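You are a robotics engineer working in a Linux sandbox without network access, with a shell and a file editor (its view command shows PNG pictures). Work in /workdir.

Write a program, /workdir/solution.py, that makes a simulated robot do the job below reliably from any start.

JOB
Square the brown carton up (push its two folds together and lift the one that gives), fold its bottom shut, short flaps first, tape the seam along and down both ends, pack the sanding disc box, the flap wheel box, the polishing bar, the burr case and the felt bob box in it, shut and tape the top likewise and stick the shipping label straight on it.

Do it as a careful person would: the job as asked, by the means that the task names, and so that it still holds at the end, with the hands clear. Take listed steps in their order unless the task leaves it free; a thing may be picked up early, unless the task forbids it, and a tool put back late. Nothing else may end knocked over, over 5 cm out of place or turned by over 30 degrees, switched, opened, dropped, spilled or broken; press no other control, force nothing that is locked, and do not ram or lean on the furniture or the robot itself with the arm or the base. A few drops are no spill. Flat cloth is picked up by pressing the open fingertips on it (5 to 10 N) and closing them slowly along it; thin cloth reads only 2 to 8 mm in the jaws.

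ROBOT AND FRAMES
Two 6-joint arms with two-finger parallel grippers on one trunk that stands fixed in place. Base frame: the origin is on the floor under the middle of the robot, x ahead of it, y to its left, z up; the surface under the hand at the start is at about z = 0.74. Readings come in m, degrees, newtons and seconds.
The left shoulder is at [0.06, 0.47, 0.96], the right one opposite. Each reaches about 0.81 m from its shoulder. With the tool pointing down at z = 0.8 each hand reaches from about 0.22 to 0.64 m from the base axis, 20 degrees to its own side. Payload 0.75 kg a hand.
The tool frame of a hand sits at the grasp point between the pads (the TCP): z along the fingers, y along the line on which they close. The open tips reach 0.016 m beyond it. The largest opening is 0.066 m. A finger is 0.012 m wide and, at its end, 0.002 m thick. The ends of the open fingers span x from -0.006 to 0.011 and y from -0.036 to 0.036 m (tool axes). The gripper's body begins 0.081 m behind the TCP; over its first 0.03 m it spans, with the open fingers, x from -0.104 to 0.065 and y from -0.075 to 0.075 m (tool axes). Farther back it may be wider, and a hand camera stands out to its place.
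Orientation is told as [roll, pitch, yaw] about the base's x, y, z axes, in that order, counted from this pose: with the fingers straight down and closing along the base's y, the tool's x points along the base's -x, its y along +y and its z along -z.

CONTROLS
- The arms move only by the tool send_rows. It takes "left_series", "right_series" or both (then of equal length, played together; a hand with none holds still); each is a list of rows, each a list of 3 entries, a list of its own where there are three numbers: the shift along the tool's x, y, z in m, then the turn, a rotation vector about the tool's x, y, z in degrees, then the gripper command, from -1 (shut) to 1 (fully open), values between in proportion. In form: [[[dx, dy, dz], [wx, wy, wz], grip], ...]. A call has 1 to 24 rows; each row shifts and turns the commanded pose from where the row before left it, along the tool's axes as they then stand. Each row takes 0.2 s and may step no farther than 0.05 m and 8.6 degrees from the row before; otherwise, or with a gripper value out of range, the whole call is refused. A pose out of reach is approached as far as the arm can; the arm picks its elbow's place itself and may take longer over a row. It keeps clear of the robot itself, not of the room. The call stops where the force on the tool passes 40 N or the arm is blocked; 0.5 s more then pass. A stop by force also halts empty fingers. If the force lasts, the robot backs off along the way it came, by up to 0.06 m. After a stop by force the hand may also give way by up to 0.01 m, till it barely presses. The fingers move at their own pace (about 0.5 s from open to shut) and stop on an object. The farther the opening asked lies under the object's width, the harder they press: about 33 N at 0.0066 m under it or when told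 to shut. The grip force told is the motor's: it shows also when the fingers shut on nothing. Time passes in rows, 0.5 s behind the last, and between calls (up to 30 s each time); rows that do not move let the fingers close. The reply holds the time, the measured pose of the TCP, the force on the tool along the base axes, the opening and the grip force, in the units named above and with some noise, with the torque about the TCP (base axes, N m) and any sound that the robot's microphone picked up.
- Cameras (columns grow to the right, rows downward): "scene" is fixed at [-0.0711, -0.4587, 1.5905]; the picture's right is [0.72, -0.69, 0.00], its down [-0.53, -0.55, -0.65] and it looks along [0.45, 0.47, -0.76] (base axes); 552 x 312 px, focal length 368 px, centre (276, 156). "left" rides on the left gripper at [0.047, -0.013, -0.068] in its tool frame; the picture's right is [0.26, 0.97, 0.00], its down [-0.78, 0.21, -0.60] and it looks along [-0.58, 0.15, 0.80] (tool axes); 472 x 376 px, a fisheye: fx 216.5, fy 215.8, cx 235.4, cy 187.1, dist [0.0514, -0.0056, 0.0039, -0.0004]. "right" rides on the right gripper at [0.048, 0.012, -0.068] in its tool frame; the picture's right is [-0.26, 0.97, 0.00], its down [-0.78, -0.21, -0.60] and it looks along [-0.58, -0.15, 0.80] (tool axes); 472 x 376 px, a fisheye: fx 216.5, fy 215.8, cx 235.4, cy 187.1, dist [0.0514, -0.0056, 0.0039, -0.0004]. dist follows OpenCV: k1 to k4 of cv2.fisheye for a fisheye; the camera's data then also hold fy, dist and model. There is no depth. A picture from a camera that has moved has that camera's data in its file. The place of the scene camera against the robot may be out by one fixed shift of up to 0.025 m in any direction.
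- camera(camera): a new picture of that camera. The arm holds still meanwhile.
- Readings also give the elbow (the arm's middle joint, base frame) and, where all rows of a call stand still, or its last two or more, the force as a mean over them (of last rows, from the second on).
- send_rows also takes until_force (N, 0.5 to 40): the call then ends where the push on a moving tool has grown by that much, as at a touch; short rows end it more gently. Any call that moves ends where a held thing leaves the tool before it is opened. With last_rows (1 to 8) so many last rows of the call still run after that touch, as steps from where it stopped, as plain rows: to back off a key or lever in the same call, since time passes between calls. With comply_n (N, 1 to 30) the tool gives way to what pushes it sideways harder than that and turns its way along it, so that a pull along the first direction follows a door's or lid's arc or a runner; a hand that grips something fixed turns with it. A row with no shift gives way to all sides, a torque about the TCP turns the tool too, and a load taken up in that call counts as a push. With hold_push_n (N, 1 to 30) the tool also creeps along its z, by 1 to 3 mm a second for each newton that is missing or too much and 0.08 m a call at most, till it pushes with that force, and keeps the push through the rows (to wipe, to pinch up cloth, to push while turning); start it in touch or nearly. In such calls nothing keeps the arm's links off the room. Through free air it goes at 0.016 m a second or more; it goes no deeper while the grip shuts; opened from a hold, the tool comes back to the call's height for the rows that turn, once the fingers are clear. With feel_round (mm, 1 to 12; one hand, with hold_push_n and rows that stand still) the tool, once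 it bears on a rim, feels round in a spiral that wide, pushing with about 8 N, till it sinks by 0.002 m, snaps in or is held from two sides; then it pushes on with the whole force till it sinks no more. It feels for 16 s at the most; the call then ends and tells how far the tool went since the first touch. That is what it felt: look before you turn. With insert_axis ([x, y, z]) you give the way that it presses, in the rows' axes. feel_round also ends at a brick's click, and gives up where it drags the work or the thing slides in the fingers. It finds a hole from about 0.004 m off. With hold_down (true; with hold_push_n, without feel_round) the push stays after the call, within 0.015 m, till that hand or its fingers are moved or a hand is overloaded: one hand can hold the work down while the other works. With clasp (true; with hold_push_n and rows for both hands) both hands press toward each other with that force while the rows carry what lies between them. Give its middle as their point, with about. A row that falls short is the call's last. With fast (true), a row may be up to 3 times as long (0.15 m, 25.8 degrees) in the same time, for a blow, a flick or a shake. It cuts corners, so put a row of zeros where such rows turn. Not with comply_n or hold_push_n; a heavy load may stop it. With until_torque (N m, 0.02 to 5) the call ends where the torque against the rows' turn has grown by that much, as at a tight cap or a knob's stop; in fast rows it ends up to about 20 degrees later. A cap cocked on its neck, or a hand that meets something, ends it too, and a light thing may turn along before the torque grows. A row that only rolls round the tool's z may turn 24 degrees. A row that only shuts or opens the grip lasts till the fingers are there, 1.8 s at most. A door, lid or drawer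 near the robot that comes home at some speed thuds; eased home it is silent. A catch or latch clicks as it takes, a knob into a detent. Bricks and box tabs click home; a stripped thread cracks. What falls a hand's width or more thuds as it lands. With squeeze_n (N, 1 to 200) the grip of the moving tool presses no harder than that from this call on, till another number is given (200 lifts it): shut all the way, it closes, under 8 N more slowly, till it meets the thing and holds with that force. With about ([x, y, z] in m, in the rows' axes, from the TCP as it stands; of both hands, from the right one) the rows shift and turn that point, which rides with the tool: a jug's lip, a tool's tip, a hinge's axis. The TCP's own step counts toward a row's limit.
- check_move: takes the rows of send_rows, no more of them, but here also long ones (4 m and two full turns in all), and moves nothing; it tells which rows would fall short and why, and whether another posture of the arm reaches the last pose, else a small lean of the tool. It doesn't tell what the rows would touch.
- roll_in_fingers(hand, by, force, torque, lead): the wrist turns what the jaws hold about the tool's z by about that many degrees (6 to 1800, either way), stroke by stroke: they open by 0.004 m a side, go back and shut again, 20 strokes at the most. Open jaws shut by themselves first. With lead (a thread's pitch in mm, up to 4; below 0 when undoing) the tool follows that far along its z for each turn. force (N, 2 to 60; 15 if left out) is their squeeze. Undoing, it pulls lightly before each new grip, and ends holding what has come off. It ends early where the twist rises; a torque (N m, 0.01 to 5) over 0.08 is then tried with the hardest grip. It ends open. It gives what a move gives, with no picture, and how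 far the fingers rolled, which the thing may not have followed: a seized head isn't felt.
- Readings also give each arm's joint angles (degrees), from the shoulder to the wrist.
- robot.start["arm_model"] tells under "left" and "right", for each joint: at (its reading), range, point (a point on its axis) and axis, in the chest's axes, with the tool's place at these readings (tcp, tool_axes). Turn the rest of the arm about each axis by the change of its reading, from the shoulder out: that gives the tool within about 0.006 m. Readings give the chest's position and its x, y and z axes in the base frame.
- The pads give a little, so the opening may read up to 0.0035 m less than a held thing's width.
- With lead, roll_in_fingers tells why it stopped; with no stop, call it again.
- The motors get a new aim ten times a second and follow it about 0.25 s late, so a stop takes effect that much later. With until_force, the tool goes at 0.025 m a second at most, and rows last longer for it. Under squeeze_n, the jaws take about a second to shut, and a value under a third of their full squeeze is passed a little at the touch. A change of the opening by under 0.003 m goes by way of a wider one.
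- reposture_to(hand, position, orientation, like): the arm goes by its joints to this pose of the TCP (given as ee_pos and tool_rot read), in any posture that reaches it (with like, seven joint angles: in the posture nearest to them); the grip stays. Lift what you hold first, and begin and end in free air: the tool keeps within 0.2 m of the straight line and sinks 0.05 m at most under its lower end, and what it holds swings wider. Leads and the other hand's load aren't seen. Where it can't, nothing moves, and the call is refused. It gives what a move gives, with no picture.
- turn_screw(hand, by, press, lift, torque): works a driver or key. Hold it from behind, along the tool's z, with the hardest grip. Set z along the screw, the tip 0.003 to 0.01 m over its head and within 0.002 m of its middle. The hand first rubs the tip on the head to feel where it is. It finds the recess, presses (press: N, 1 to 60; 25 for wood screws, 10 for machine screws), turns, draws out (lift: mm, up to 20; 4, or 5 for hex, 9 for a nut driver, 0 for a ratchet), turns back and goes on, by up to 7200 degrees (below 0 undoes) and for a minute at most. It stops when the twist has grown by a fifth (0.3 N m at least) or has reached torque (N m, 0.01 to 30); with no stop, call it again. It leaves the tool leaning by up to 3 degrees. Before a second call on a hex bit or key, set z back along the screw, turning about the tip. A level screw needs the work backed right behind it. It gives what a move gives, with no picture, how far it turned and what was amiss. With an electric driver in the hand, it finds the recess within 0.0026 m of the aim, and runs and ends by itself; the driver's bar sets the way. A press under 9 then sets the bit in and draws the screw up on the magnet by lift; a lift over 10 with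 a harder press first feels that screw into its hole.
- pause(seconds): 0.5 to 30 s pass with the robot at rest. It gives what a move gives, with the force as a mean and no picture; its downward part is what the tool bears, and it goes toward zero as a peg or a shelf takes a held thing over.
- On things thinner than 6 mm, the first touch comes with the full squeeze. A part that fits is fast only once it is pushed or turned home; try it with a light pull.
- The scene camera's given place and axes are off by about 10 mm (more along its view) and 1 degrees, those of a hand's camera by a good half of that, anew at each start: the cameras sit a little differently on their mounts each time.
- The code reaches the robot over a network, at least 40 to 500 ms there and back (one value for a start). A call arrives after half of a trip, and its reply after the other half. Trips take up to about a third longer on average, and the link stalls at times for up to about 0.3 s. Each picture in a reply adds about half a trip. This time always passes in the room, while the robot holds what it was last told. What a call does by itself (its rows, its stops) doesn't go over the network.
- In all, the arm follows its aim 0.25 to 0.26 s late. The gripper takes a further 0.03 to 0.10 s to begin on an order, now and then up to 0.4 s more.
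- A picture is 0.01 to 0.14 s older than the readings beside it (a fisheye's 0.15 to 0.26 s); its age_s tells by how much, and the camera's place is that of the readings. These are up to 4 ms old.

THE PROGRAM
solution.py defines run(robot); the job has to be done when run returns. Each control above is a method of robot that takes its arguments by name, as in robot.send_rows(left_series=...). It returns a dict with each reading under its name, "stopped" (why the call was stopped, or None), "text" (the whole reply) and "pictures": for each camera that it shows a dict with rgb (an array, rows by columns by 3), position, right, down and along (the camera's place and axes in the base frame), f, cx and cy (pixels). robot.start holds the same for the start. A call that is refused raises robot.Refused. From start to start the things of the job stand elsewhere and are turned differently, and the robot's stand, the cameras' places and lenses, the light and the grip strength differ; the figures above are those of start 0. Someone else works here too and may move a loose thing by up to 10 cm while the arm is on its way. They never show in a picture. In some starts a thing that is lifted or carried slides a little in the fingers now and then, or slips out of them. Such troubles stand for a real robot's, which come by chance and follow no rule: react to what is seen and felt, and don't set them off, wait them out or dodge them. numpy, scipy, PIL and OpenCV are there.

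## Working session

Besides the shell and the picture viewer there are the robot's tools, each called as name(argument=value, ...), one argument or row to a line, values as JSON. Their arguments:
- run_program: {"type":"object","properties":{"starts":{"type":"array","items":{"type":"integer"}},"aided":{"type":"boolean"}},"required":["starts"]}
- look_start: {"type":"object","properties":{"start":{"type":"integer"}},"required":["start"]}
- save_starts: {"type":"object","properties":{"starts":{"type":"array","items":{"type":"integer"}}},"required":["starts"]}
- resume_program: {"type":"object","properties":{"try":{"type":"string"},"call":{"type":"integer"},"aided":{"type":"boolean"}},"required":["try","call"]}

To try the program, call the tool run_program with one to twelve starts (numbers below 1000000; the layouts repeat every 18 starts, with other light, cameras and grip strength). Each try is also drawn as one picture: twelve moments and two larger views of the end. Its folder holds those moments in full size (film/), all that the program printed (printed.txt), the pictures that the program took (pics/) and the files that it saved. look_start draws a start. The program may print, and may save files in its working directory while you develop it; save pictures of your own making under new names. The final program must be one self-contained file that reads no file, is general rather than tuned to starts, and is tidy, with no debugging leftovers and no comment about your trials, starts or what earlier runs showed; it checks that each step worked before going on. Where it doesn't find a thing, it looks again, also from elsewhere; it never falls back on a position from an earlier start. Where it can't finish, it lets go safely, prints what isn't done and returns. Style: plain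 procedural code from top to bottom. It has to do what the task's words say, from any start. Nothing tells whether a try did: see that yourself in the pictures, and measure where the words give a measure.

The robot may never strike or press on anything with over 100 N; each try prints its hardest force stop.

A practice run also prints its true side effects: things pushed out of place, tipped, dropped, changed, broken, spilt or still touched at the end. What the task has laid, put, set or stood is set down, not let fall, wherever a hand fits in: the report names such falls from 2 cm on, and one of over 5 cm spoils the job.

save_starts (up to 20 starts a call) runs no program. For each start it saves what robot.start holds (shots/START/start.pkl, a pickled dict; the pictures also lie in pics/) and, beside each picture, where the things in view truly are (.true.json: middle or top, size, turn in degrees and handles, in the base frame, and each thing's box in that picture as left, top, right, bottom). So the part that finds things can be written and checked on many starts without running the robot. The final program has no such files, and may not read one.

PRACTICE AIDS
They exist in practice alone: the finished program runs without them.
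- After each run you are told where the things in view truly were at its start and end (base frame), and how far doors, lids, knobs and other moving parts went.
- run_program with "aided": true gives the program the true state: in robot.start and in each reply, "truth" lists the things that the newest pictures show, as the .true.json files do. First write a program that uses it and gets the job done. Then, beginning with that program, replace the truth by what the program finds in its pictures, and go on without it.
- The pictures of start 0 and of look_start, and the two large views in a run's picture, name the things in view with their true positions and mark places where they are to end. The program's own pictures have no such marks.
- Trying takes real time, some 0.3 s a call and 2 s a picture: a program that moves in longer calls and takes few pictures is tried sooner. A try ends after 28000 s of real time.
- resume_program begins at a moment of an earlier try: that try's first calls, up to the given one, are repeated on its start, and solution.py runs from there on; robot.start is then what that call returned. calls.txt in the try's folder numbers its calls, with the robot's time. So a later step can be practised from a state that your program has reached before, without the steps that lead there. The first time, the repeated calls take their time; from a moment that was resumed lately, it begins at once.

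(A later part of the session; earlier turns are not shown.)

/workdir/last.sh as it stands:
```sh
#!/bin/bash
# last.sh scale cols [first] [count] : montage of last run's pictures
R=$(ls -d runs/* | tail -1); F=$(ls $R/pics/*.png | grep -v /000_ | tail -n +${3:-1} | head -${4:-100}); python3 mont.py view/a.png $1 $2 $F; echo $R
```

```bash
cd /workdir && ls . dev runs && cat b.py dry.py o.sh
```

```text
.:
b.py
dev
dry.py
last.sh
mont.py
o.sh
pics
runs
shots
solution.py
start0
view

dev:
a1.py
a2.py
a3.py
a4.py
a5.py
a6.py
a7.py
cal13.pkl
e1.py
e10.py
e2.py
e3.py
e4.py
e5.py
e6.py
e7.py
e8.py
e9.py
lib0.py
lib1.py
lib2.py
map.py
vis0.py

runs:
002_start1
003_start6
004_start13
005_start13
006_start13
007_start13
008_start13
009_start13
010_start13
011_start13
012_start13
013_start13
014_start13
015_start13
016_start13
017_start13
018_start13
019_start13
#!/usr/bin/env python3
# b.py parts... [@run:call]  -> solution.py
import sys,glob,pickle
src=''
for a in sys.argv[1:]:
    if a.startswith('@'):
        run,call=a[1:].split(':'); d=glob.glob('runs/%03d_*'%int(run))[0]
        t=[float(l.split()[1]) for l in open(d+'/calls.txt') if l.split()[0]==call][0]
        L=pickle.load(open(d+'/log.pkl','rb'))
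        c=[r for k,_,r in L if 'state' in r and r['t']<=t+0.051]
        print('resume state at',c[-1]['t'],'for',t,d)
        src+='\nRESUME = %r\n'%(c[-1]['state'],)
    else: src+=open('dev/%s.py'%a).read()+'\n'
open('solution.py','w').write(src)
compile(src,'s','exec')
#!/usr/bin/env python3
# dry.py run[:call] : run solution.py on a perfect kinematic mock (truth frozen at that moment)
import sys,glob,pickle,os,numpy as np
run,_,call=sys.argv[1].partition(':'); d=glob.glob('runs/%03d_*'%int(run))[0]
L=pickle.load(open(d+'/log.pkl','rb'))
st=pickle.load(open('shots/%d/start.pkl'%(int(d.split('start')[1])%18),'rb'))
if call:
    t=[float(l.split()[1]) for l in open(d+'/calls.txt') if l.split()[0]==call][0]
    st=dict(st,**[r for k,_,r in L if 'state' in r and r['t']<=t+0.051][-1])
else: st['truth']=[r for k,_,r in L if 'truth' in r][0]['truth']
src=open('solution.py').read(); os.chdir('/tmp')
G={'MOCK':1}; exec(compile(src,'/workdir/solution.py','exec'),G)
class R:
    start=st; t=0
    class Refused(Exception): pass
    def rep(s):
        r=dict(st,stopped=None,text='t:',t=round(s.t,1))
        for h in('left','right'):
            if hasattr(G['S'],'q'): r[h+'_joint angles']=np.insert(G['S'].q[h]*G['SIGN'][h],2,0)
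        return r
    def send_rows(s,**k): s.t+=.9+.2*len(k.get('left_series') or k.get('right_series')); return s.rep()
    def pause(s,seconds): s.t+=seconds; return s.rep()
    def camera(s,**k): return s.rep()
G['brief']=lambda *a:None
G['run'](R()); print(open('/tmp/out.txt').read()[-3000:], 'time',G['S'].last['t'])
#!/bin/bash
date +%T; R=$(ls -d runs/* | tail -1); cat $R/out.txt; tail -1 $R/calls.txt; ./last.sh ${1:-1.0} ${2:-3} ${3:-1} ${4:-100}
```

```bash
cd /workdir && cat dev/lib1.py && cat dev/lib2.py
```

```text
import math, pickle, time
import numpy as np, cv2
from scipy.spatial.transform import Rotation as Rot
np.set_printoptions(precision=4, suppress=True, linewidth=200)
DOWN = np.diag([-1.0, 1.0, -1.0])
SH = {'left': np.array([0.06, 0.47, 0.96]), 'right': np.array([0.06, -0.47, 0.96])}
EX, EY, UP = np.eye(3)
def V(*a): return np.array(a, float)
def unit(v): v = np.asarray(v, float); return v / np.linalg.norm(v)
def rot(axis, deg): return Rot.from_rotvec(unit(axis) * math.radians(deg)).as_matrix()
def dirn(az, el=0): return rot(UP, az) @ rot(EY, -el) @ EX
def frame(z, x=None, y=None):
    z = unit(z)
    if y is not None:
        y = unit(np.asarray(y, float) - z * np.dot(y, z)); x = np.cross(y, z)
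    else:
        x = unit(np.asarray(x, float) - z * np.dot(x, z)); y = np.cross(z, x)
    return np.column_stack([x, y, z])
SIGN = {'left': V(-1, 1, 1, -1, 1, -1), 'right': np.ones(6)}
QLO = V(-170, -100, 20, -172, -102, -172); QHI = V(170, 68, 172, 172, 123, 172)
class S:
    dq = {'left': V(-0.34, -0.4, -0.11, -1.32, 1.37, -4.6), 'right': V(-0.65, -0.56, -0.67, 3.13, -0.32, -2.3)}
    base = {'left': V(8.6, 1.8, -0.3) / 1e3, 'right': V(-2.1, -5.5, -7.7) / 1e3}
def fk0(h, q):
    A = rot(UP, q[0]); e = SH[h] + A @ rot(EY, q[1] + 11.23) @ UP * 0.3059; F = A @ rot(EY, q[1] + q[2]); w = e + F[:, 2] * 0.3
    R = F @ rot(UP, q[3]) @ rot(EY, q[4]) @ rot(UP, q[5]); return w + R[:, 2] * 0.1997, R
def fk(h, q):
    p, R = fk0(h, q + S.dq[h]); return p + S.base[h], R
def ik0(h, p, R):
    w = p - 0.1997 * R[:, 2] - SH[h]
    az = math.atan2(w[1], w[0]); d = np.linalg.norm(w); a, b = 0.3059, 0.3
    if d > a + b: return []
    bend = math.acos((d * d - a * a - b * b) / (2 * a * b))
    up = math.atan2(math.hypot(w[0], w[1]), w[2]) - math.atan2(b * math.sin(bend), a + b * math.cos(bend))
    F = rot(UP, math.degrees(az)) @ rot(EY, math.degrees(up + bend))
    e = Rot.from_matrix(F.T @ R).as_euler('ZYZ', degrees=True)
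    arm = [math.degrees(az), math.degrees(up) - 11.23, math.degrees(bend) + 11.23]
    return [np.r_[arm, e], np.r_[arm, (V(e[0] + 180, -e[1], e[2] + 180) + 180) % 360 - 180]]
def ik(h, p, R, near=None, branch=None):
    near = S.q[h] if near is None else near
    qs = [q - S.dq[h] for q in ik0(h, V(*p) - S.base[h], R)]
    if not qs: raise RuntimeError('out of reach %s %s' % (h, p))
    q = qs[branch] if branch is not None else min(qs, key=lambda q: np.abs((q - near + 180) % 360 - 180).sum())
    if (q < QLO).any() or (q > QHI).any(): raise RuntimeError('limit %s %s %s' % (h, p, q))
    return q
def read_q(h, r=None):
    r = r or S.last
    q = np.delete(r[h + '_joint angles'], 2) * SIGN[h]
    return q
def pose(h): return fk(h, read_q(h))
LAG = {'left': V(0.2, 0.85, 0.45, 0.1, 0.1, 0.1), 'right': V(0.2, 1.2, 0.55, 0.1, 0.1, 0.1)}
def init(robot):
    S.robot = robot; S.last = robot.start; S.log = []; S.truth = {}
    if 'left_ee_pos' not in S.last: S.last = robot.pause(seconds=0.5)
    S.q = {h: read_q(h) for h in SH}; S.u = dict(S.q); S.dir = {h: np.zeros(6) for h in SH}
    S.grip = {h: 1.0 if S.last[h + '_grip_width'] > 0.06 else -1.0 for h in SH}
    S.push = {h: np.zeros(3) for h in SH}
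    S.at = {h: np.zeros(3) for h in SH}; S.load = {h: np.zeros(4) for h in SH}; S.gun = {}
    if 'RESUME' in globals():
        for k, v in RESUME.items(): setattr(S, k, {h: np.array(a) for h, a in v.items()})
def rows_for(h, us):
    p, R = fk0(h, S.u[h]); out = []
    for q in us:
        n, N = fk0(h, q)
        out.append([(R.T @ (n - p)).tolist(), Rot.from_matrix(R.T @ N).as_rotvec(degrees=True).tolist(), float(S.grip[h])])
        p, R = n, N
    return out
def line(a, b, n):
    w = Rot.from_matrix(a[1].T @ b[1]).as_rotvec()
    return [(a[0] + (b[0] - a[0]) * t, a[1] @ Rot.from_rotvec(w * t).as_matrix()) for t in np.arange(1, n + 1) / n]
def nsteps(a, b, step, turn=8.0):
    return max(1, math.ceil(np.linalg.norm(b[0] - a[0]) / step), math.ceil(np.degrees(Rot.from_matrix(a[1].T @ b[1]).magnitude()) / turn))
STIFF = V(160, 140, 180, 45, 100, 15)
def lean1(h, q, F, at):
    if not F.any(): return np.zeros(6)
    P = np.array([p + R @ at for p, R in (fk0(h, q + d) for d in np.eye(7, 6) * 0.01)])
    return np.degrees((P[:6] - P[6]) / math.radians(0.01) @ F / STIFF)
def lean(h, q, F): return lean1(h, q, F, S.at[h]) + lean1(h, q, UP * S.load[h][3], S.load[h][:3])
def playq(paths, push={}, **kw):
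    us = {h: [S.u[h]] for h in paths}
    F0 = dict(S.push); S.push.update({h: V(*f) for h, f in push.items()})
    for k in range(max(len(p) for p in paths.values())):
        aim = {}
        for h, p in paths.items():
            S.dir[h] = np.clip(S.dir[h] + (p[k] - S.q[h]) / 0.15, -1, 1); S.q[h] = p[k]
            aim[h] = p[k] + LAG[h] * S.dir[h] + lean(h, p[k], F0[h] + (S.push[h] - F0[h]) * (k + 1) / len(p))
        n = max(nsteps(fk0(h, us[h][-1]), fk0(h, aim[h]), 0.049, 8.4) for h in paths)
        for h in paths: us[h] += list(np.linspace(us[h][-1], aim[h], n + 1)[1:])
    for i in range(1, len(next(iter(us.values()))), 24):
        args = {h + '_series': rows_for(h, p[i:i + 24]) for h, p in us.items()}
        S.last = r = S.robot.send_rows(**args, **kw)
        for h, p in us.items(): S.u[h] = p[i:i + 24][-1]
        S.log.append(('rows', {h: list(p[i - 1:i + 24]) for h, p in us.items()}, dict(r, state={k: {h: np.array(a).tolist() for h, a in getattr(S, k).items()} for k in ('q', 'u', 'dir', 'grip', 'push', 'at', 'load', 'gun')})))
        extra = [l for l in r['text'].split('\n') if not l.startswith(('t:', 'left_', 'right_', 'chest', 'left joints', 'right joints', 'stops so far'))]
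        if extra: print('   >>', r['t'], extra)
        if r['stopped']:
            for h in SH: S.q[h] = S.u[h] = read_q(h); S.dir[h] = np.zeros(6); S.push[h] = np.zeros(3)
            return r
    return r
_out = open('out.txt', 'w')
_print = print
def print(*a, **k): _print(*a, file=_out, flush=True, **k)
def solve(h, poses):
    q = S.q[h]; out = []
    for p, R in poses:
        q = ik(h, p, R, q); out.append(q)
    return out
def play(paths, **kw): return playq({h: solve(h, p) for h, p in paths.items()}, **kw)
def cmd(h): return fk(h, S.q[h])
def move(step=0.03, turn=8.0, **kw):
    goals = {h: kw.pop(h) for h in SH if h in kw}
    goals = {h: (np.array(g[0], float) if g[0] is not None else cmd(h)[0], g[1] if g[1] is not None else cmd(h)[1]) for h, g in goals.items()}
    n = max(nsteps(cmd(h), g, step, turn) for h, g in goals.items())
    return play({h: line(cmd(h), g, n) for h, g in goals.items()}, **kw)
def shift(h, d, **kw): return move(**{h: (cmd(h)[0] + V(*d), None)}, **kw)
def jmove(step=0.045, **goals):
    goals = {h: g if len(g) == 6 else ik(h, g[0], g[1], branch=g[2] if len(g) > 2 else 0) for h, g in goals.items()}
    n = 1
    for h, g in goals.items():
        P = [fk0(h, q) for q in np.linspace(S.q[h], g, 21)]
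        n = max([n] + [nsteps(a, b, step / 20, 8 / 20) for a, b in zip(P, P[1:])] + [math.ceil(np.abs(g - S.q[h]).max() / 12)])
    return playq({h: np.linspace(S.q[h], g, n + 1)[1:] for h, g in goals.items()})
def grip(n=1, **kw):
    g = {h: kw.pop(h) for h in SH if h in kw}
    S.grip.update(g); return playq({h: [S.q[h]] * n for h in g}, **kw)
def show(h, tag=''):
    r = S.last; p, R = pose(h); c = cmd(h)
    print(tag, h[0], 't', r['t'], 'p', p, 'e', np.round((p - c[0]) * 1000, 1), 'r', np.round(Rot.from_matrix(R @ c[1].T).as_rotvec(degrees=True), 1), 'F', r.get(h + '_mean force', r[h + '_ft_force']), 'w', r[h + '_grip_width'], r[h + '_grasp_force'], 'q', np.round(read_q(h)).astype(int))
def snap(c, tag=''):
    r = S.robot.camera(camera=c); S.log.append((tag, c, r)); S.truth = {t['name']: t for t in r.get('truth', [])}; return r
def carton(tag=''):
    print(tag, ' '.join('%s=%.0f' % (''.join(w[0] for w in n.split()[2:]), t['now']) for n, t in sorted(S.truth.items()) if 'now' in t and abs(t['now']) > 1.5 and n[13:] not in ('back wall',)), [(t.get('centre', t.get('top')), t['yaw'], t.get('tilt')) for n, t in S.truth.items() if n in ('brown carton', 'brown carton inside')][:1])
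def dump(): pickle.dump(S.log, open('log.pkl', 'wb'))
def run(robot):
    init(robot)
    try: main()
    except Exception:
        import traceback; print(traceback.format_exc())
    dump()
def tip(p, R, x=0.0, y=0.0): return V(*p) - R @ V(x, y, 0.016), R
def T(): S.truth = {t['name']: t for t in S.last['truth']}; return S.truth
def brief(tag=''):
    r = S.last; T()
    print(r['t'], *['%s e%s F%s' % (h[0], np.round((pose(h)[0] - cmd(h)[0]) * 1000).astype(int), np.round(r[h + '_ft_force']).astype(int)) for h in SH], end=' ')
    carton(tag)
def sind(a): return math.sin(math.radians(a))
def cosd(a): return math.cos(math.radians(a))
def tbox():
    t = T(); w = t['brown carton back wall']; a = unit(w['axis']); d = V(*w['pivot']) - w['centre']; d = unit(d - a * (a @ d))
    u = rot(a, 0.91) @ d; n = np.cross(a, u); th = 180 - w['now']
    return V(*w['centre']) - 0.00175 * n - 0.075 * (cosd(th) * u + sind(th) * n), u, a, th
def look():
    snap('scene'); S.last = S.robot.pause(seconds=0.5)
def wait(s): S.last = S.robot.pause(seconds=s)
def pick(h, poses):
    best = None; errs = []
    for b in (0, 1):
        try:
            q0 = q = ik(h, *poses[0], branch=b); Q = [q]
            for A, B in zip(poses, poses[1:]):
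                for p, R in line(A, B, nsteps(A, B, 0.03)): q = ik(h, p, R, q); Q.append(q)
        except RuntimeError as e:
            errs.append(str(e)); continue
        if len(Q) > 1 and np.abs(np.diff(Q, axis=0)).max() > 90: errs.append('wrap'); continue
        cost = np.abs(q0 - S.q[h]).max()
        if best is None or cost < best[0]: best = cost, q0, np.min(Q, 0), np.max(Q, 0)
    if best is None: raise RuntimeError(errs)
    if 'MOCK' in globals(): print('pick', h, S.q[h].round(), best[1].round(), best[2].round(), best[3].round())
    return best[1]
def grid(xs, ys, zs): return [(x, y, z) for x in xs for y in ys for z in zs]
HAND = np.array(grid([-4, 8], [-35, 0, 35], [16]) + grid([-20, 18], [-50, 50], [-25]) + grid([-35, 15], [-75, -25, 25, 75], [-77, -105])
                + grid([-104, -70], [-21, 21], [-83, -128]) + grid([60], [-28, 28], [-68, -90]) + grid([-35, 35], [-35, 35], [-140, -185, -230])) / 1000
S.box = None
def body(h, q):
    p, R = fk(h, q); elbow = SH[h] + rot(UP, q[0]) @ rot(EY, q[1] + 11.23) @ UP * 0.3059
    return np.vstack([p + HAND @ R.T, np.linspace(p - 0.2 * R[:, 2], elbow, 6) - 0.035 * UP])
def clearance(qs):
    B = {h: body(h, qs.get(h, S.q[h])) for h in SH}; P = np.vstack([B[h] for h in qs])
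    d = [P[:, 2].min() - 0.82, np.maximum(0.63 - P[:, 0], P[:, 2] - 1.01).min(), np.linalg.norm(B['left'][:, None] - B['right'], axis=2).min() - 0.04]
    if S.box is not None:
        d.append((np.abs((P - S.box[0]) @ S.box[1]) - S.box[2]).max(1).min())
    return np.array(d)
def raised(h, q):
    p, R = fk0(h, q); w = p - 0.1997 * R[:, 2] - SH[h]; r = min(0.36, math.hypot(w[0], w[1]))
    w = SH[h] + dirn(q[0] * 0.6) * r + UP * 0.19
    return np.r_[ik0(h, w + 0.1997 * R[:, 2], R)[0][:3], q[3:]]
def travel(**goals):
    here = {h: S.q[h] for h in goals}; need = np.minimum(0.02, np.minimum(clearance(here), clearance(goals)) - 0.003)
    up0, up1 = ({h: raised(h, q) for h, q in g.items()} for g in (here, goals))
    def worst(way): return min((clearance({h: a[h] + (b[h] - a[h]) * t for h in a}) - need).min() for a, b in zip([here] + way, way) for t in np.linspace(0, 1, 13))
    ways = [[goals], [up0, goals], [up1, goals], [up0, up1, goals]]
    way = max(ways, key=lambda w: min(0, worst(w)))
    if 'MOCK' in globals() or worst(way) < 0: print('travel', len(way), round(worst(way), 3), need)
    for g in way: jmove(**g)
def approach(*stages): return travel(**{h: pick(h, [s[h] for s in stages if h in s]) for h in stages[0]})
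SIDE = {'left': -1, 'right': 1}
def turn90(c, u, ext0, to, way=1, lift=0.0):
    """ext0: (lo, hi) extents along v and UP about c."""
    v = np.cross(UP, u)
    def hands(c, psi, gap):
        out = {}
        for h, s in SIDE.items():
            lean_ = rot(-u, psi) @ UP
            R = frame(-s * u * cosd(42) - lean_ * sind(42), x=-lean_)
            out[h] = tip(c + s * u * (0.1135 + gap), R, -0.0035)
        return out
    S.grip.update(left=0.6, right=0.6); S.box = c, np.column_stack([u, v, UP]), V(0.114, max(np.abs(ext0[0])), ext0[1][1])
    approach(hands(c + UP * 0.10, -45 * way, 0.035), hands(c, -45 * way, 0), hands(c + UP * 0.07, 0, 0), hands(c + UP * 0.04, 45 * way, 0))
    move(**hands(c, -45 * way, 0.02)); 
    move(**hands(c, -45 * way, 0.0), step=0.005)
    move(**hands(c, -45 * way, -0.002), step=0.001, push={h: -s * u * 4 for h, s in SIDE.items()}); brief('clasp')
    corners = np.array([v * a + UP * b for a in ext0[0] for b in ext0[1]])
    path = []
    for k in np.linspace(0, 1, 16):
        low = (corners @ rot(-u, 90 * way * k).T)[:, 2].min()
        p = c + (to - c) * k; p[2] = c[2] + ext0[1][0] - low + 0.012
        path.append(hands(p, (90 * k - 45) * way, -0.002))
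    play({h: [p[h] for p in path[:8]] for h in SH}); brief('half'); snap('scene')
    play({h: [p[h] for p in path[8:]] for h in SH}); brief('turned'); print(tbox())
    p = p - UP * 0.013
    move(**hands(p, 45 * way, -0.002), step=0.004); brief('down')
    move(**hands(p, 45 * way, 0.005), step=0.002, push={h: 0 * u for h in SH})
    move(**hands(p + UP * 0.01, 45 * way, 0.035), step=0.01); brief('free'); print(tbox())
def azim(d): return math.degrees(math.atan2(d[1], d[0]))
def slide(c, yaw, to, yaw1, top):
    def hands(c, yaw, gap):
        out = {}; u = dirn(yaw)
        for h, s in SIDE.items():
            lean_ = rot(-u, -45 if s > 0 else 0) @ UP
            out[h] = tip(c + s * u * (0.1135 + gap), frame(-s * u * cosd(42) - lean_ * sind(42), x=-lean_), -0.0035)
        return out
    S.grip.update(left=0.6, right=0.6); S.box = c, rot(UP, yaw), V(0.114, 0.079, top)
    approach(hands(c + UP * 0.05, yaw, 0.035), hands(c, yaw, 0), hands(to, yaw1, 0))
    move(**hands(c, yaw, 0.02)); move(**hands(c, yaw, 0.0), step=0.005)
    move(**hands(c, yaw, -0.002), step=0.001, push={h: -s * dirn(yaw) * 4 for h, s in SIDE.items()})
    path = [hands(c + (to - c) * k + UP * 0.008, yaw + (yaw1 - yaw) * k, -0.002) for k in np.linspace(0, 1, 10)]
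    play({h: [p[h] for p in path] for h in SH}, push={h: -s * dirn(yaw1) * 4 for h, s in SIDE.items()})
    move(**hands(to, yaw1, -0.002), step=0.004)
    move(**hands(to, yaw1, 0.005), step=0.002, push={h: np.zeros(3) for h in SH})
    move(**hands(to + UP * 0.06, yaw1, 0.04), step=0.015); brief('slid'); S.box = to, rot(UP, yaw1), V(0.114, 0.079, top)
GRASP = V(-0.192, 0.0335, -0.006), frame(V(0, 0, -1), x=EX)
def held(p, G): return V(*p) + G @ S.gun.get('p', GRASP[0]), G @ S.gun.get('R', GRASP[1])
def gun_axes(s, lead): x = -UP * cosd(lead) - s * sind(lead); z = np.cross(UP, s); return np.column_stack([x, np.cross(z, x), z])
def lookat(h, target, frm):
    z = unit(V(*target) - frm); R = frame(z, x=-UP) @ rot(EY, 36)
    return V(*frm) - R @ V(0.047, 0, -0.068), R
def gunt(tag='', use=False):
    g = T().get('red tape gun'); p, R = pose('right')
    if 'MOCK' in globals(): c, d = V(0.05, -0.017, 0.039), V(0.093 * cosd(50), -0.017, 0.093 * sind(50))
    elif not g: return
    else: c = R.T @ (g['centre'] - p); d = R.T @ (V(*g['centre']) - g['handles'][0])
    tilt = math.degrees(math.atan2(d[2], d[0])); M = frame(V(sind(tilt), 0, -cosd(tilt)), y=-EY); t = V(-0.143, 0.0505, 0) - M @ c
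    if use: S.gun = dict(p=t, R=M); S.at['right'] = -M.T @ t; S.load['right'] = np.r_[M.T @ (V(-0.12, 0.05, 0) - t), 4.5]
    if 'MOCK' not in globals(): print(S.last['t'], tag, 'tilt %.1f swing %.1f' % (tilt, math.degrees(math.asin(unit(d)[1])) + 10.4), t.round(3), S.last['right_grip_width'], 'e', np.round((p - cmd('right')[0]) * 1000), 'F', S.last['right_ft_force'])
```

```bash
cd /workdir && cat dev/e6.py && echo ------- && cat dev/e8.py && echo ------- && cat dev/e9.py && echo ------- && cat dev/e10.py
```

```text
def main():
    c = {t['name']: t for t in S.robot.start['truth']}['brown carton']
    u = dirn(c['yaw']); v = np.cross(UP, u); o = V(*c['centre'][:2], 0.742) - 0.11 * u
    def L(a, z, t): R = frame(u * math.sin(math.radians(t)) - UP * math.cos(math.radians(t)), x=v); return tip(o + a * u + z * UP, R)
    def Rr(a, z, t, finger=1):
        R = frame(-u * math.sin(math.radians(t)) - UP * math.cos(math.radians(t)), x=-v); return tip(o + a * u + z * UP, R, 0, -0.033 * finger)
    S.grip['left'] = -1
    jmove(left=L(-0.012, 0.09, 28), right=Rr(0.382, 0.09, 15))
    move(left=L(-0.012, 0.012, 28), right=Rr(0.382, 0.012, 15))
    move(left=L(-0.012, 0.0, 28), right=Rr(0.382, 0.003, 15), step=0.003); brief()
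    move(right=Rr(0.358, 0.003, 15), step=0.004); brief()
    move(left=L(-0.012, 0.0, 28), right=Rr(0.356, 0.003, 15), step=0.0005, push={'left': 14 * u, 'right': -14 * u}); brief()
    def arc(a, r=0.15): return 0.22 + r * math.cos(math.radians(a)), r * math.sin(math.radians(a))
    for a, f, t in [(4, 14, 15), (7, 14, 15), (12, 10, 15), (20, 6, 15), (35, 3, 15), (60, 2, 15)]:
        x, z = arc(a)
        move(left=L(-0.012, 0.0, 28), right=Rr(x - 0.012, z - 0.002, t), step=0.002 + a / 5000, push={'left': f * u, 'right': -f * u}); brief(a)
    snap('scene'); snap('right')
    if T()['brown carton back wall']['now'] > 160: return
    move(left=L(-0.012, 0.006, 34), step=0.003); brief()
    s = 0.10
    for a, tl, dz in [(65, 38, 0.003), (85, 46, 0.006), (98, 50, 0.01)]:
        x, z = arc(a)
        move(left=L(s, 0.008, tl), right=Rr(x + s, z - dz, 15), step=0.012); brief(a)
    move(right=Rr(x + s, z - 0.016, 10), step=0.003); brief()
    snap('scene')
    move(left=L(s - 0.09, 0.04, 50)); brief()
    move(left=L(-0.12, 0.14, 40)); brief()
    x0 = x + s - 0.065 - arc(98)[0]
    for a in [110, 120, 110, 98, 110, 130, 120, 110, 98, 120, 140, 130, 120, 110, 98]:
        x, z = arc(a)
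        move(right=Rr(x + x0, z - 0.003, 0, -1), step=0.012, push={'right': 0 * u}); brief(a)
        if a == 140: snap('scene')
    shift('right', [0, 0, 0.03], step=0.005); brief()
    S.last = S.robot.pause(seconds=3); brief()
    snap('scene')
-------
def main():
    look(); c, u, a, th = tbox(); print(c, u, a, th)
    shift('right', [0, -0.1, 0.02])
    u = unit(u * [1, 1, 0])
    turn90(c, u, [(-0.124, 0.124), (-0.0785, 0.0785)], V(0.37, 0.03, 0))
    look(); c, u, a, th = tbox(); u = unit(u * [1, 1, 0]); v = np.cross(UP, u)
    def hands(b, el, r=0.047, off=0.0035):
        out = {}
        for h, s in SIDE.items():
            R = frame(-s * u * cosd(el) - UP * sind(el), x=-UP)
            out[h] = tip(c + UP * (0.044 + r * cosd(b) + off * sind(b)) + s * u * (0.11 - r * sind(b) + off * cosd(b)), R, -0.0035 if b < el else 0.0085)
        return out
    move(**hands(-35, 30))
    def go(*bs):
        path = [hands(b, min(55, 30 + max(b, 0) * 0.3)) for b in bs]
        play({h: [p[h] for p in path] for h in SH}); brief(bs[-1])
    go(*range(-30, 46, 5)); go(*range(50, 91, 5)); go(95, 100, 105); go(110, 115, 120); go(125, 130, 135)
    snap('scene'); snap('right')
    go(*range(130, 39, -10)); look(); brief()
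    go(*range(50, 136, 5)); wait(10); go(*range(130, 39, -10))
    go(*range(50, 136, 5)); wait(20); go(*range(130, 39, -10))
    snap('scene'); snap('right'); snap('left')
-------
def boxnow(c0, yaw):
    look(); c, u, a, th = tbox()
    if 'MOCK' in globals(): c, u = c0, dirn(yaw)
    u = unit(u * [1, 1, 0]); print(c, azim(u), th); return c, u, np.cross(UP, u)
def main():
    look(); c, u, a, th = tbox(); C = V(0.35, -0.008, c[2]), -32
    move(**{h: (cmd(h)[0] + s * u * 0.07 + UP * 0.01, None) for h, s in SIDE.items()})
    slide(c, azim(u), *C, 0.124)
    c, u, v = boxnow(*C)
    def flap(s, b, r, off=0.0035): return c + UP * (0.0485 + r * cosd(b) + off * sind(b)) + s * v * (0.075 - r * sind(b) + off * cosd(b))
    def near(b, dz=0.0):
        R = frame(v * cosd(24) - UP * sind(24), x=-UP); return flap(-1, b, 0.075) + UP * dz - R @ V(0.0125, 0, -0.004), R
    def short(dz): return tip(c - 0.08 * u + 0.015 * v + UP * (0.0475 + dz), frame(u * cosd(42) - UP * sind(42), x=-UP), 0.0085)
    def far(b): return tip(flap(1, b, 0.055), rot(u, -25) @ frame(u * sind(35) - UP * cosd(35), x=-u), 0.0085)
    S.grip.update(left=-1, right=0.4)
    move(right=(cmd('right')[0] + UP * 0.08, None))
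    approach(dict(left=(short(0.04)[0] - 0.04 * u, short(0)[1]), right=near(0, 0.05)), dict(left=short(0), right=near(90)))
    move(left=short(0.02), right=near(0, 0.01)); move(left=short(-0.008), right=near(0), step=0.004, push={'right': -6 * UP}); brief()
    for bs in [(4, 8, 12, 16, 20), (24, 28), (32, 36), (40, 45)]:
        play({'right': [near(b) for b in bs]}); brief(bs[-1])
    snap('scene')
    move(left=(short(0.004)[0] - 0.07 * u, None), step=0.01); brief()
    play({'right': [near(b) for b in range(50, 91, 5)]}, push={'right': -10 * UP}); brief(90)
    approach(dict(left=(far(-35)[0] + UP * 0.05, far(0)[1])), dict(left=far(90))); move(left=far(-30))
    for bs in [range(-25, 31, 5), range(35, 61, 5), range(65, 91, 5)]:
        if bs[0] == 65: move(right=(near(90)[0] - v * 0.03, None), step=0.005, push={'right': -4 * UP})
        play({'left': [far(b) for b in bs]}, push={'left': -5 * (v * cosd(bs[-1]) + UP * sind(bs[-1]))}); brief(bs[-1])
    wait(6); snap('scene')
    move(left=(cmd('left')[0] + UP * 0.11 + v * 0.02, None), right=(cmd('right')[0] + UP * 0.11 - v * 0.07, None), step=0.01, push={h: np.zeros(3) for h in SH}); brief()
    c, u, v = boxnow(*C)
    S.grip.update(left=1, right=1)
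    R = frame(u * sind(40) - UP * cosd(40), x=-u)
    roller = V(0.506, -0.2655, 0.770); G = np.eye(3)
    approach(dict(left=tip(c - 0.07 * u + UP * 0.15, R, 0.0085), right=held(roller + UP * 0.1, G)), dict(right=held(roller, G)))
    move(left=tip(c - 0.07 * u + UP * 0.052, R, 0.0085), step=0.007, push={'left': -8 * UP}); brief('hold')
    move(right=held(roller, G), step=0.015); grip(right=-1, n=3); look(); gunt()
    move(right=held(roller + UP * 0.1 + EX * 0.02, G), step=0.01); gunt()
    move(right=held(roller + UP * 0.22 + EX * 0.06, G), step=0.01); gunt(use=True)
    def at(a, z, lead): return held(c + u * a + UP * z, gun_axes(-u, lead))
    q = pick('right', [at(0.16, 0.02, -22), at(0.1225, 0.01, -25), at(0.1, 0.06, 0), at(-0.11, 0.06, 45), at(-0.125, 0, 45)])
    for k in np.linspace(S.q['right'], q, 6): p, R = fk('right', k); print(p + R @ S.at['right'])
    jmove(right=q, step=0.03); look(); gunt(use=True); snap('left')
-------
def main():
    c, u = V(0.387, 0.019, 0.864), dirn(-44); v = np.cross(UP, u)
    roller = V(0.506, -0.2655, 0.770); G = np.eye(3)
    move(right=held(roller + UP * 0.06, G))
    move(right=held(roller, G), step=0.015); grip(right=-1, n=3); look(); gunt(); snap('right')
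    move(right=held(roller + UP * 0.05, G), step=0.007); gunt(); show('right'); snap('right')
    def at(a, z, lead): return held(c + u * a + UP * z, gun_axes(-u, lead))
    move(right=held(roller + UP * 0.2, G), step=0.015); gunt(); wait(2); gunt()
    jmove(right=pick('right', [at(0.19, 0.06, -45), at(0.1225, 0.01, -45), at(0.1, 0.06, 0), at(-0.11, 0.06, 50), at(-0.125, 0, 50)]), step=0.03); gunt(); snap('right')
    move(right=at(0.17, 0.02, -45)); gunt(); show('right'); snap('scene')
    move(right=at(0.1275, 0.01, -45), step=0.01); gunt(); show('right')
    move(right=at(0.1225, 0.01, -45), step=0.002, push={'right': -3 * u}); gunt(); show('right'); brief()
    move(right=at(0.1225, 0.05, -40), step=0.005); gunt(); show('right'); snap('scene')
    play({'right': [at(0.1135 + 0.009 * cosd(k), 0.052 + 0.009 * sind(k), -40 + k * 40 / 90) for k in range(15, 91, 15)]}, push={'right': -4 * UP}); gunt(); show('right'); snap('left')
    move(right=at(0.04, 0.061, 0), step=0.006); gunt(); show('right'); brief(); snap('left'); snap('scene')
    print(S.log[-1][2]['truth'])
```

View /workdir/start0/pics/000_scene.png

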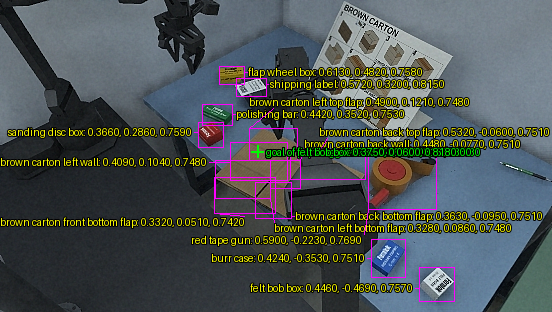

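```bash
cd /workdir && ls view runs/019_start13 runs/019_start13/* runs/018_start13/pics && cat shots/13/pics/000_scene.true.json | head -c 6000; cat last.sh mont.py
```

```text
runs/019_start13/calls.txt
runs/019_start13/film.png
runs/019_start13/log.pkl
runs/019_start13/out.txt
runs/019_start13/printed.txt
runs/019_start13/solution.py

runs/018_start13/pics:
106_left.json
106_left.png
107_scene.json
107_scene.png
121_scene.json
121_scene.png
130_scene.json
130_scene.png
132_scene.json
132_scene.png
136_scene.json
136_scene.png
140_left.json
140_left.png
142_left.json
142_left.png
144_right.json
144_right.png
147_scene.json
147_scene.png
150_right.json
150_right.png
153_scene.json
153_scene.png

runs/019_start13:
calls.txt
film
film.png
log.pkl
out.txt
pics
printed.txt
solution.py

runs/019_start13/film:
00_183s.png
01_194s.png
02_205s.png
03_216s.png
04_234s.png
05_250s.png
06_255s.png
07_272s.png
08_277s.png
09_284s.png
10_291s.png
11_291s.png

runs/019_start13/pics:
148_scene.json
148_scene.png
150_right.json
150_right.png
152_right.json
152_right.png
158_right.json
158_right.png
160_scene.json
160_scene.png
164_scene.json
164_scene.png
166_left.json
166_left.png
168_left.json
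168_left.png
169_scene.json
169_scene.png

view:
a.png
scenes0.png
scenes1.png
{"time_s": 0.0, "things": [{"name": "brown carton", "centre": [0.345, 0.15, 0.742], "size": [0.22, 0.096, 0.004], "yaw": -90.0, "tilt": 0, "foot_top_z": [0.74, 0.743]}, {"name": "sanding disc box", "centre": [0.244, 0.519, 0.759], "size": [0.056, 0.056, 0.038], "yaw": 133.0, "tilt": 0, "foot_top_z": [0.74, 0.778], "box": [168, 109, 186, 126]}, {"name": "brown carton inside", "top": [0.303, 0.15, 0.818], "size": [0.208, 0.138], "yaw": -90.0}, {"name": "flap wheel box", "centre": [0.354, 0.532, 0.758], "size": [0.09, 0.046, 0.036], "yaw": -36.0, "tilt": 0, "foot_top_z": [0.74, 0.776], "box": [185, 94, 210, 111]}, {"name": "polishing bar", "centre": [0.556, 0.234, 0.753], "size": [0.1, 0.036, 0.026], "yaw": 130.0, "tilt": 0, "foot_top_z": [0.74, 0.766], "box": [275, 107, 302, 119]}, {"name": "burr case", "centre": [0.271, -0.387, 0.751], "size": [0.08, 0.045, 0.022], "yaw": 114.0, "tilt": 0, "foot_top_z": [0.74, 0.762], "box": [379, 250, 400, 273]}, {"name": "felt bob box", "centre": [0.384, -0.366, 0.757], "size": [0.054, 0.044, 0.034], "yaw": -19.0, "tilt": 0, "foot_top_z": [0.74, 0.774], "box": [386, 218, 412, 242]}, {"name": "shipping label", "centre": [0.473, 0.395, 0.815], "size": [0.06, 0.09, 0.0], "yaw": -90.0, "tilt": 0, "foot_top_z": [0.814, 0.816], "box": [230, 83, 257, 101]}, {"name": "brown carton back wall", "centre": [0.345, 0.0, 0.751], "moves": "turns", "axis": [-1.0, 0.0, 0.0], "pivot": [0.345, -0.11, 0.749], "now": 178.0, "shut_open": [90.0, 0.0], "box": [265, 151, 333, 202]}, {"name": "brown carton back top flap", "centre": [0.431, 0.0, 0.751], "handles": [[0.461, 0.0, 0.751]], "moves": "turns", "axis": [0.0, 1.0, 0.0], "pivot": [0.393, 0.0, 0.751], "now": 0.0, "shut_open": [90.0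, 0.0], "box": [284, 140, 338, 184]}, {"name": "brown carton back bottom flap", "centre": [0.259, 0.0, 0.751], "handles": [[0.229, -0.036, 0.751]], "moves": "turns", "axis": [0.0, -1.0, 0.0], "pivot": [0.297, 0.0, 0.751], "now": 0.0, "shut_open": [90.0, 0.0], "box": [249, 166, 313, 215]}, {"name": "brown carton front top flap", "centre": [0.431, 0.15, 0.742], "handles": [[0.461, 0.15, 0.742]], "moves": "turns", "axis": [0.0, -1.0, 0.0], "pivot": [0.393, 0.15, 0.742], "now": 0.0, "shut_open": [90.0, 0.0]}, {"name": "brown carton left wall", "centre": [0.345, 0.185, 0.748], "moves": "turns", "axis": [-1.0, 0.0, 0.0], "pivot": [0.345, 0.11, 0.749], "now": 2.0, "shut_open": [90.0, 0.0], "box": [236, 133, 283, 166]}, {"name": "brown carton front bottom flap", "centre": [0.259, 0.15, 0.742], "handles": [[0.229, 0.186, 0.742]], "moves": "turns", "axis": [0.0, 1.0, 0.0], "pivot": [0.297, 0.15, 0.742], "now": 0.0, "shut_open": [90.0, 0.0]}, {"name": "brown carton left top flap", "centre": [0.428, 0.185, 0.748], "handles": [[0.457, 0.185, 0.748]], "moves": "turns", "axis": [0.0, 1.0, -0.03], "pivot": [0.389, 0.185, 0.748], "now": 0.0, "shut_open": [90.0, 0.0], "box": [254, 123, 296, 151]}, {"name": "red tape gun", "centre": [0.363, -0.215, 0.769], "size": [0.307, 0.125, 0.058], "yaw": 0.0, "tilt": 0, "foot_top_z": [0.74, 0.798], "handles": [[0.27, -0.232, 0.769]], "box": [325, 178, 399, 240]}]}#!/bin/bash
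# last.sh scale cols [first] [count] : montage of last run's pictures
R=$(ls -d runs/* | tail -1); F=$(ls $R/pics/*.png | grep -v /000_ | tail -n +${3:-1} | head -${4:-100}); python3 mont.py view/a.png $1 $2 $F; echo $R
import sys,cv2,numpy as np,glob
# usage: mont.py out scale cols files...
out,sc,cols=sys.argv[1],float(sys.argv[2]),int(sys.argv[3])
ims=[]
for f in sys.argv[4:]:
    im=cv2.imread(f)
    if f.endswith('left.png') or f.endswith('right.png'): im=im[::-1,::-1]
    im=cv2.resize(im,None,fx=sc,fy=sc,interpolation=cv2.INTER_CUBIC if sc>1 else cv2.INTER_AREA)
    p=f.split('/')
    cv2.putText(im,(p[1] if len(p)>2 else '')+' '+p[-1][:-4],(4,14),0,0.45,(0,255,255),1)
    ims.append(im)
H=max(i.shape[0] for i in ims);W=max(i.shape[1] for i in ims)
rows=(len(ims)+cols-1)//cols
M=np.zeros((H*rows,W*cols,3),np.uint8)
for k,i in enumerate(ims): M[k//cols*H:k//cols*H+i.shape[0],k%cols*W:k%cols*W+i.shape[1]]=i
cv2.imwrite(out,M)
```

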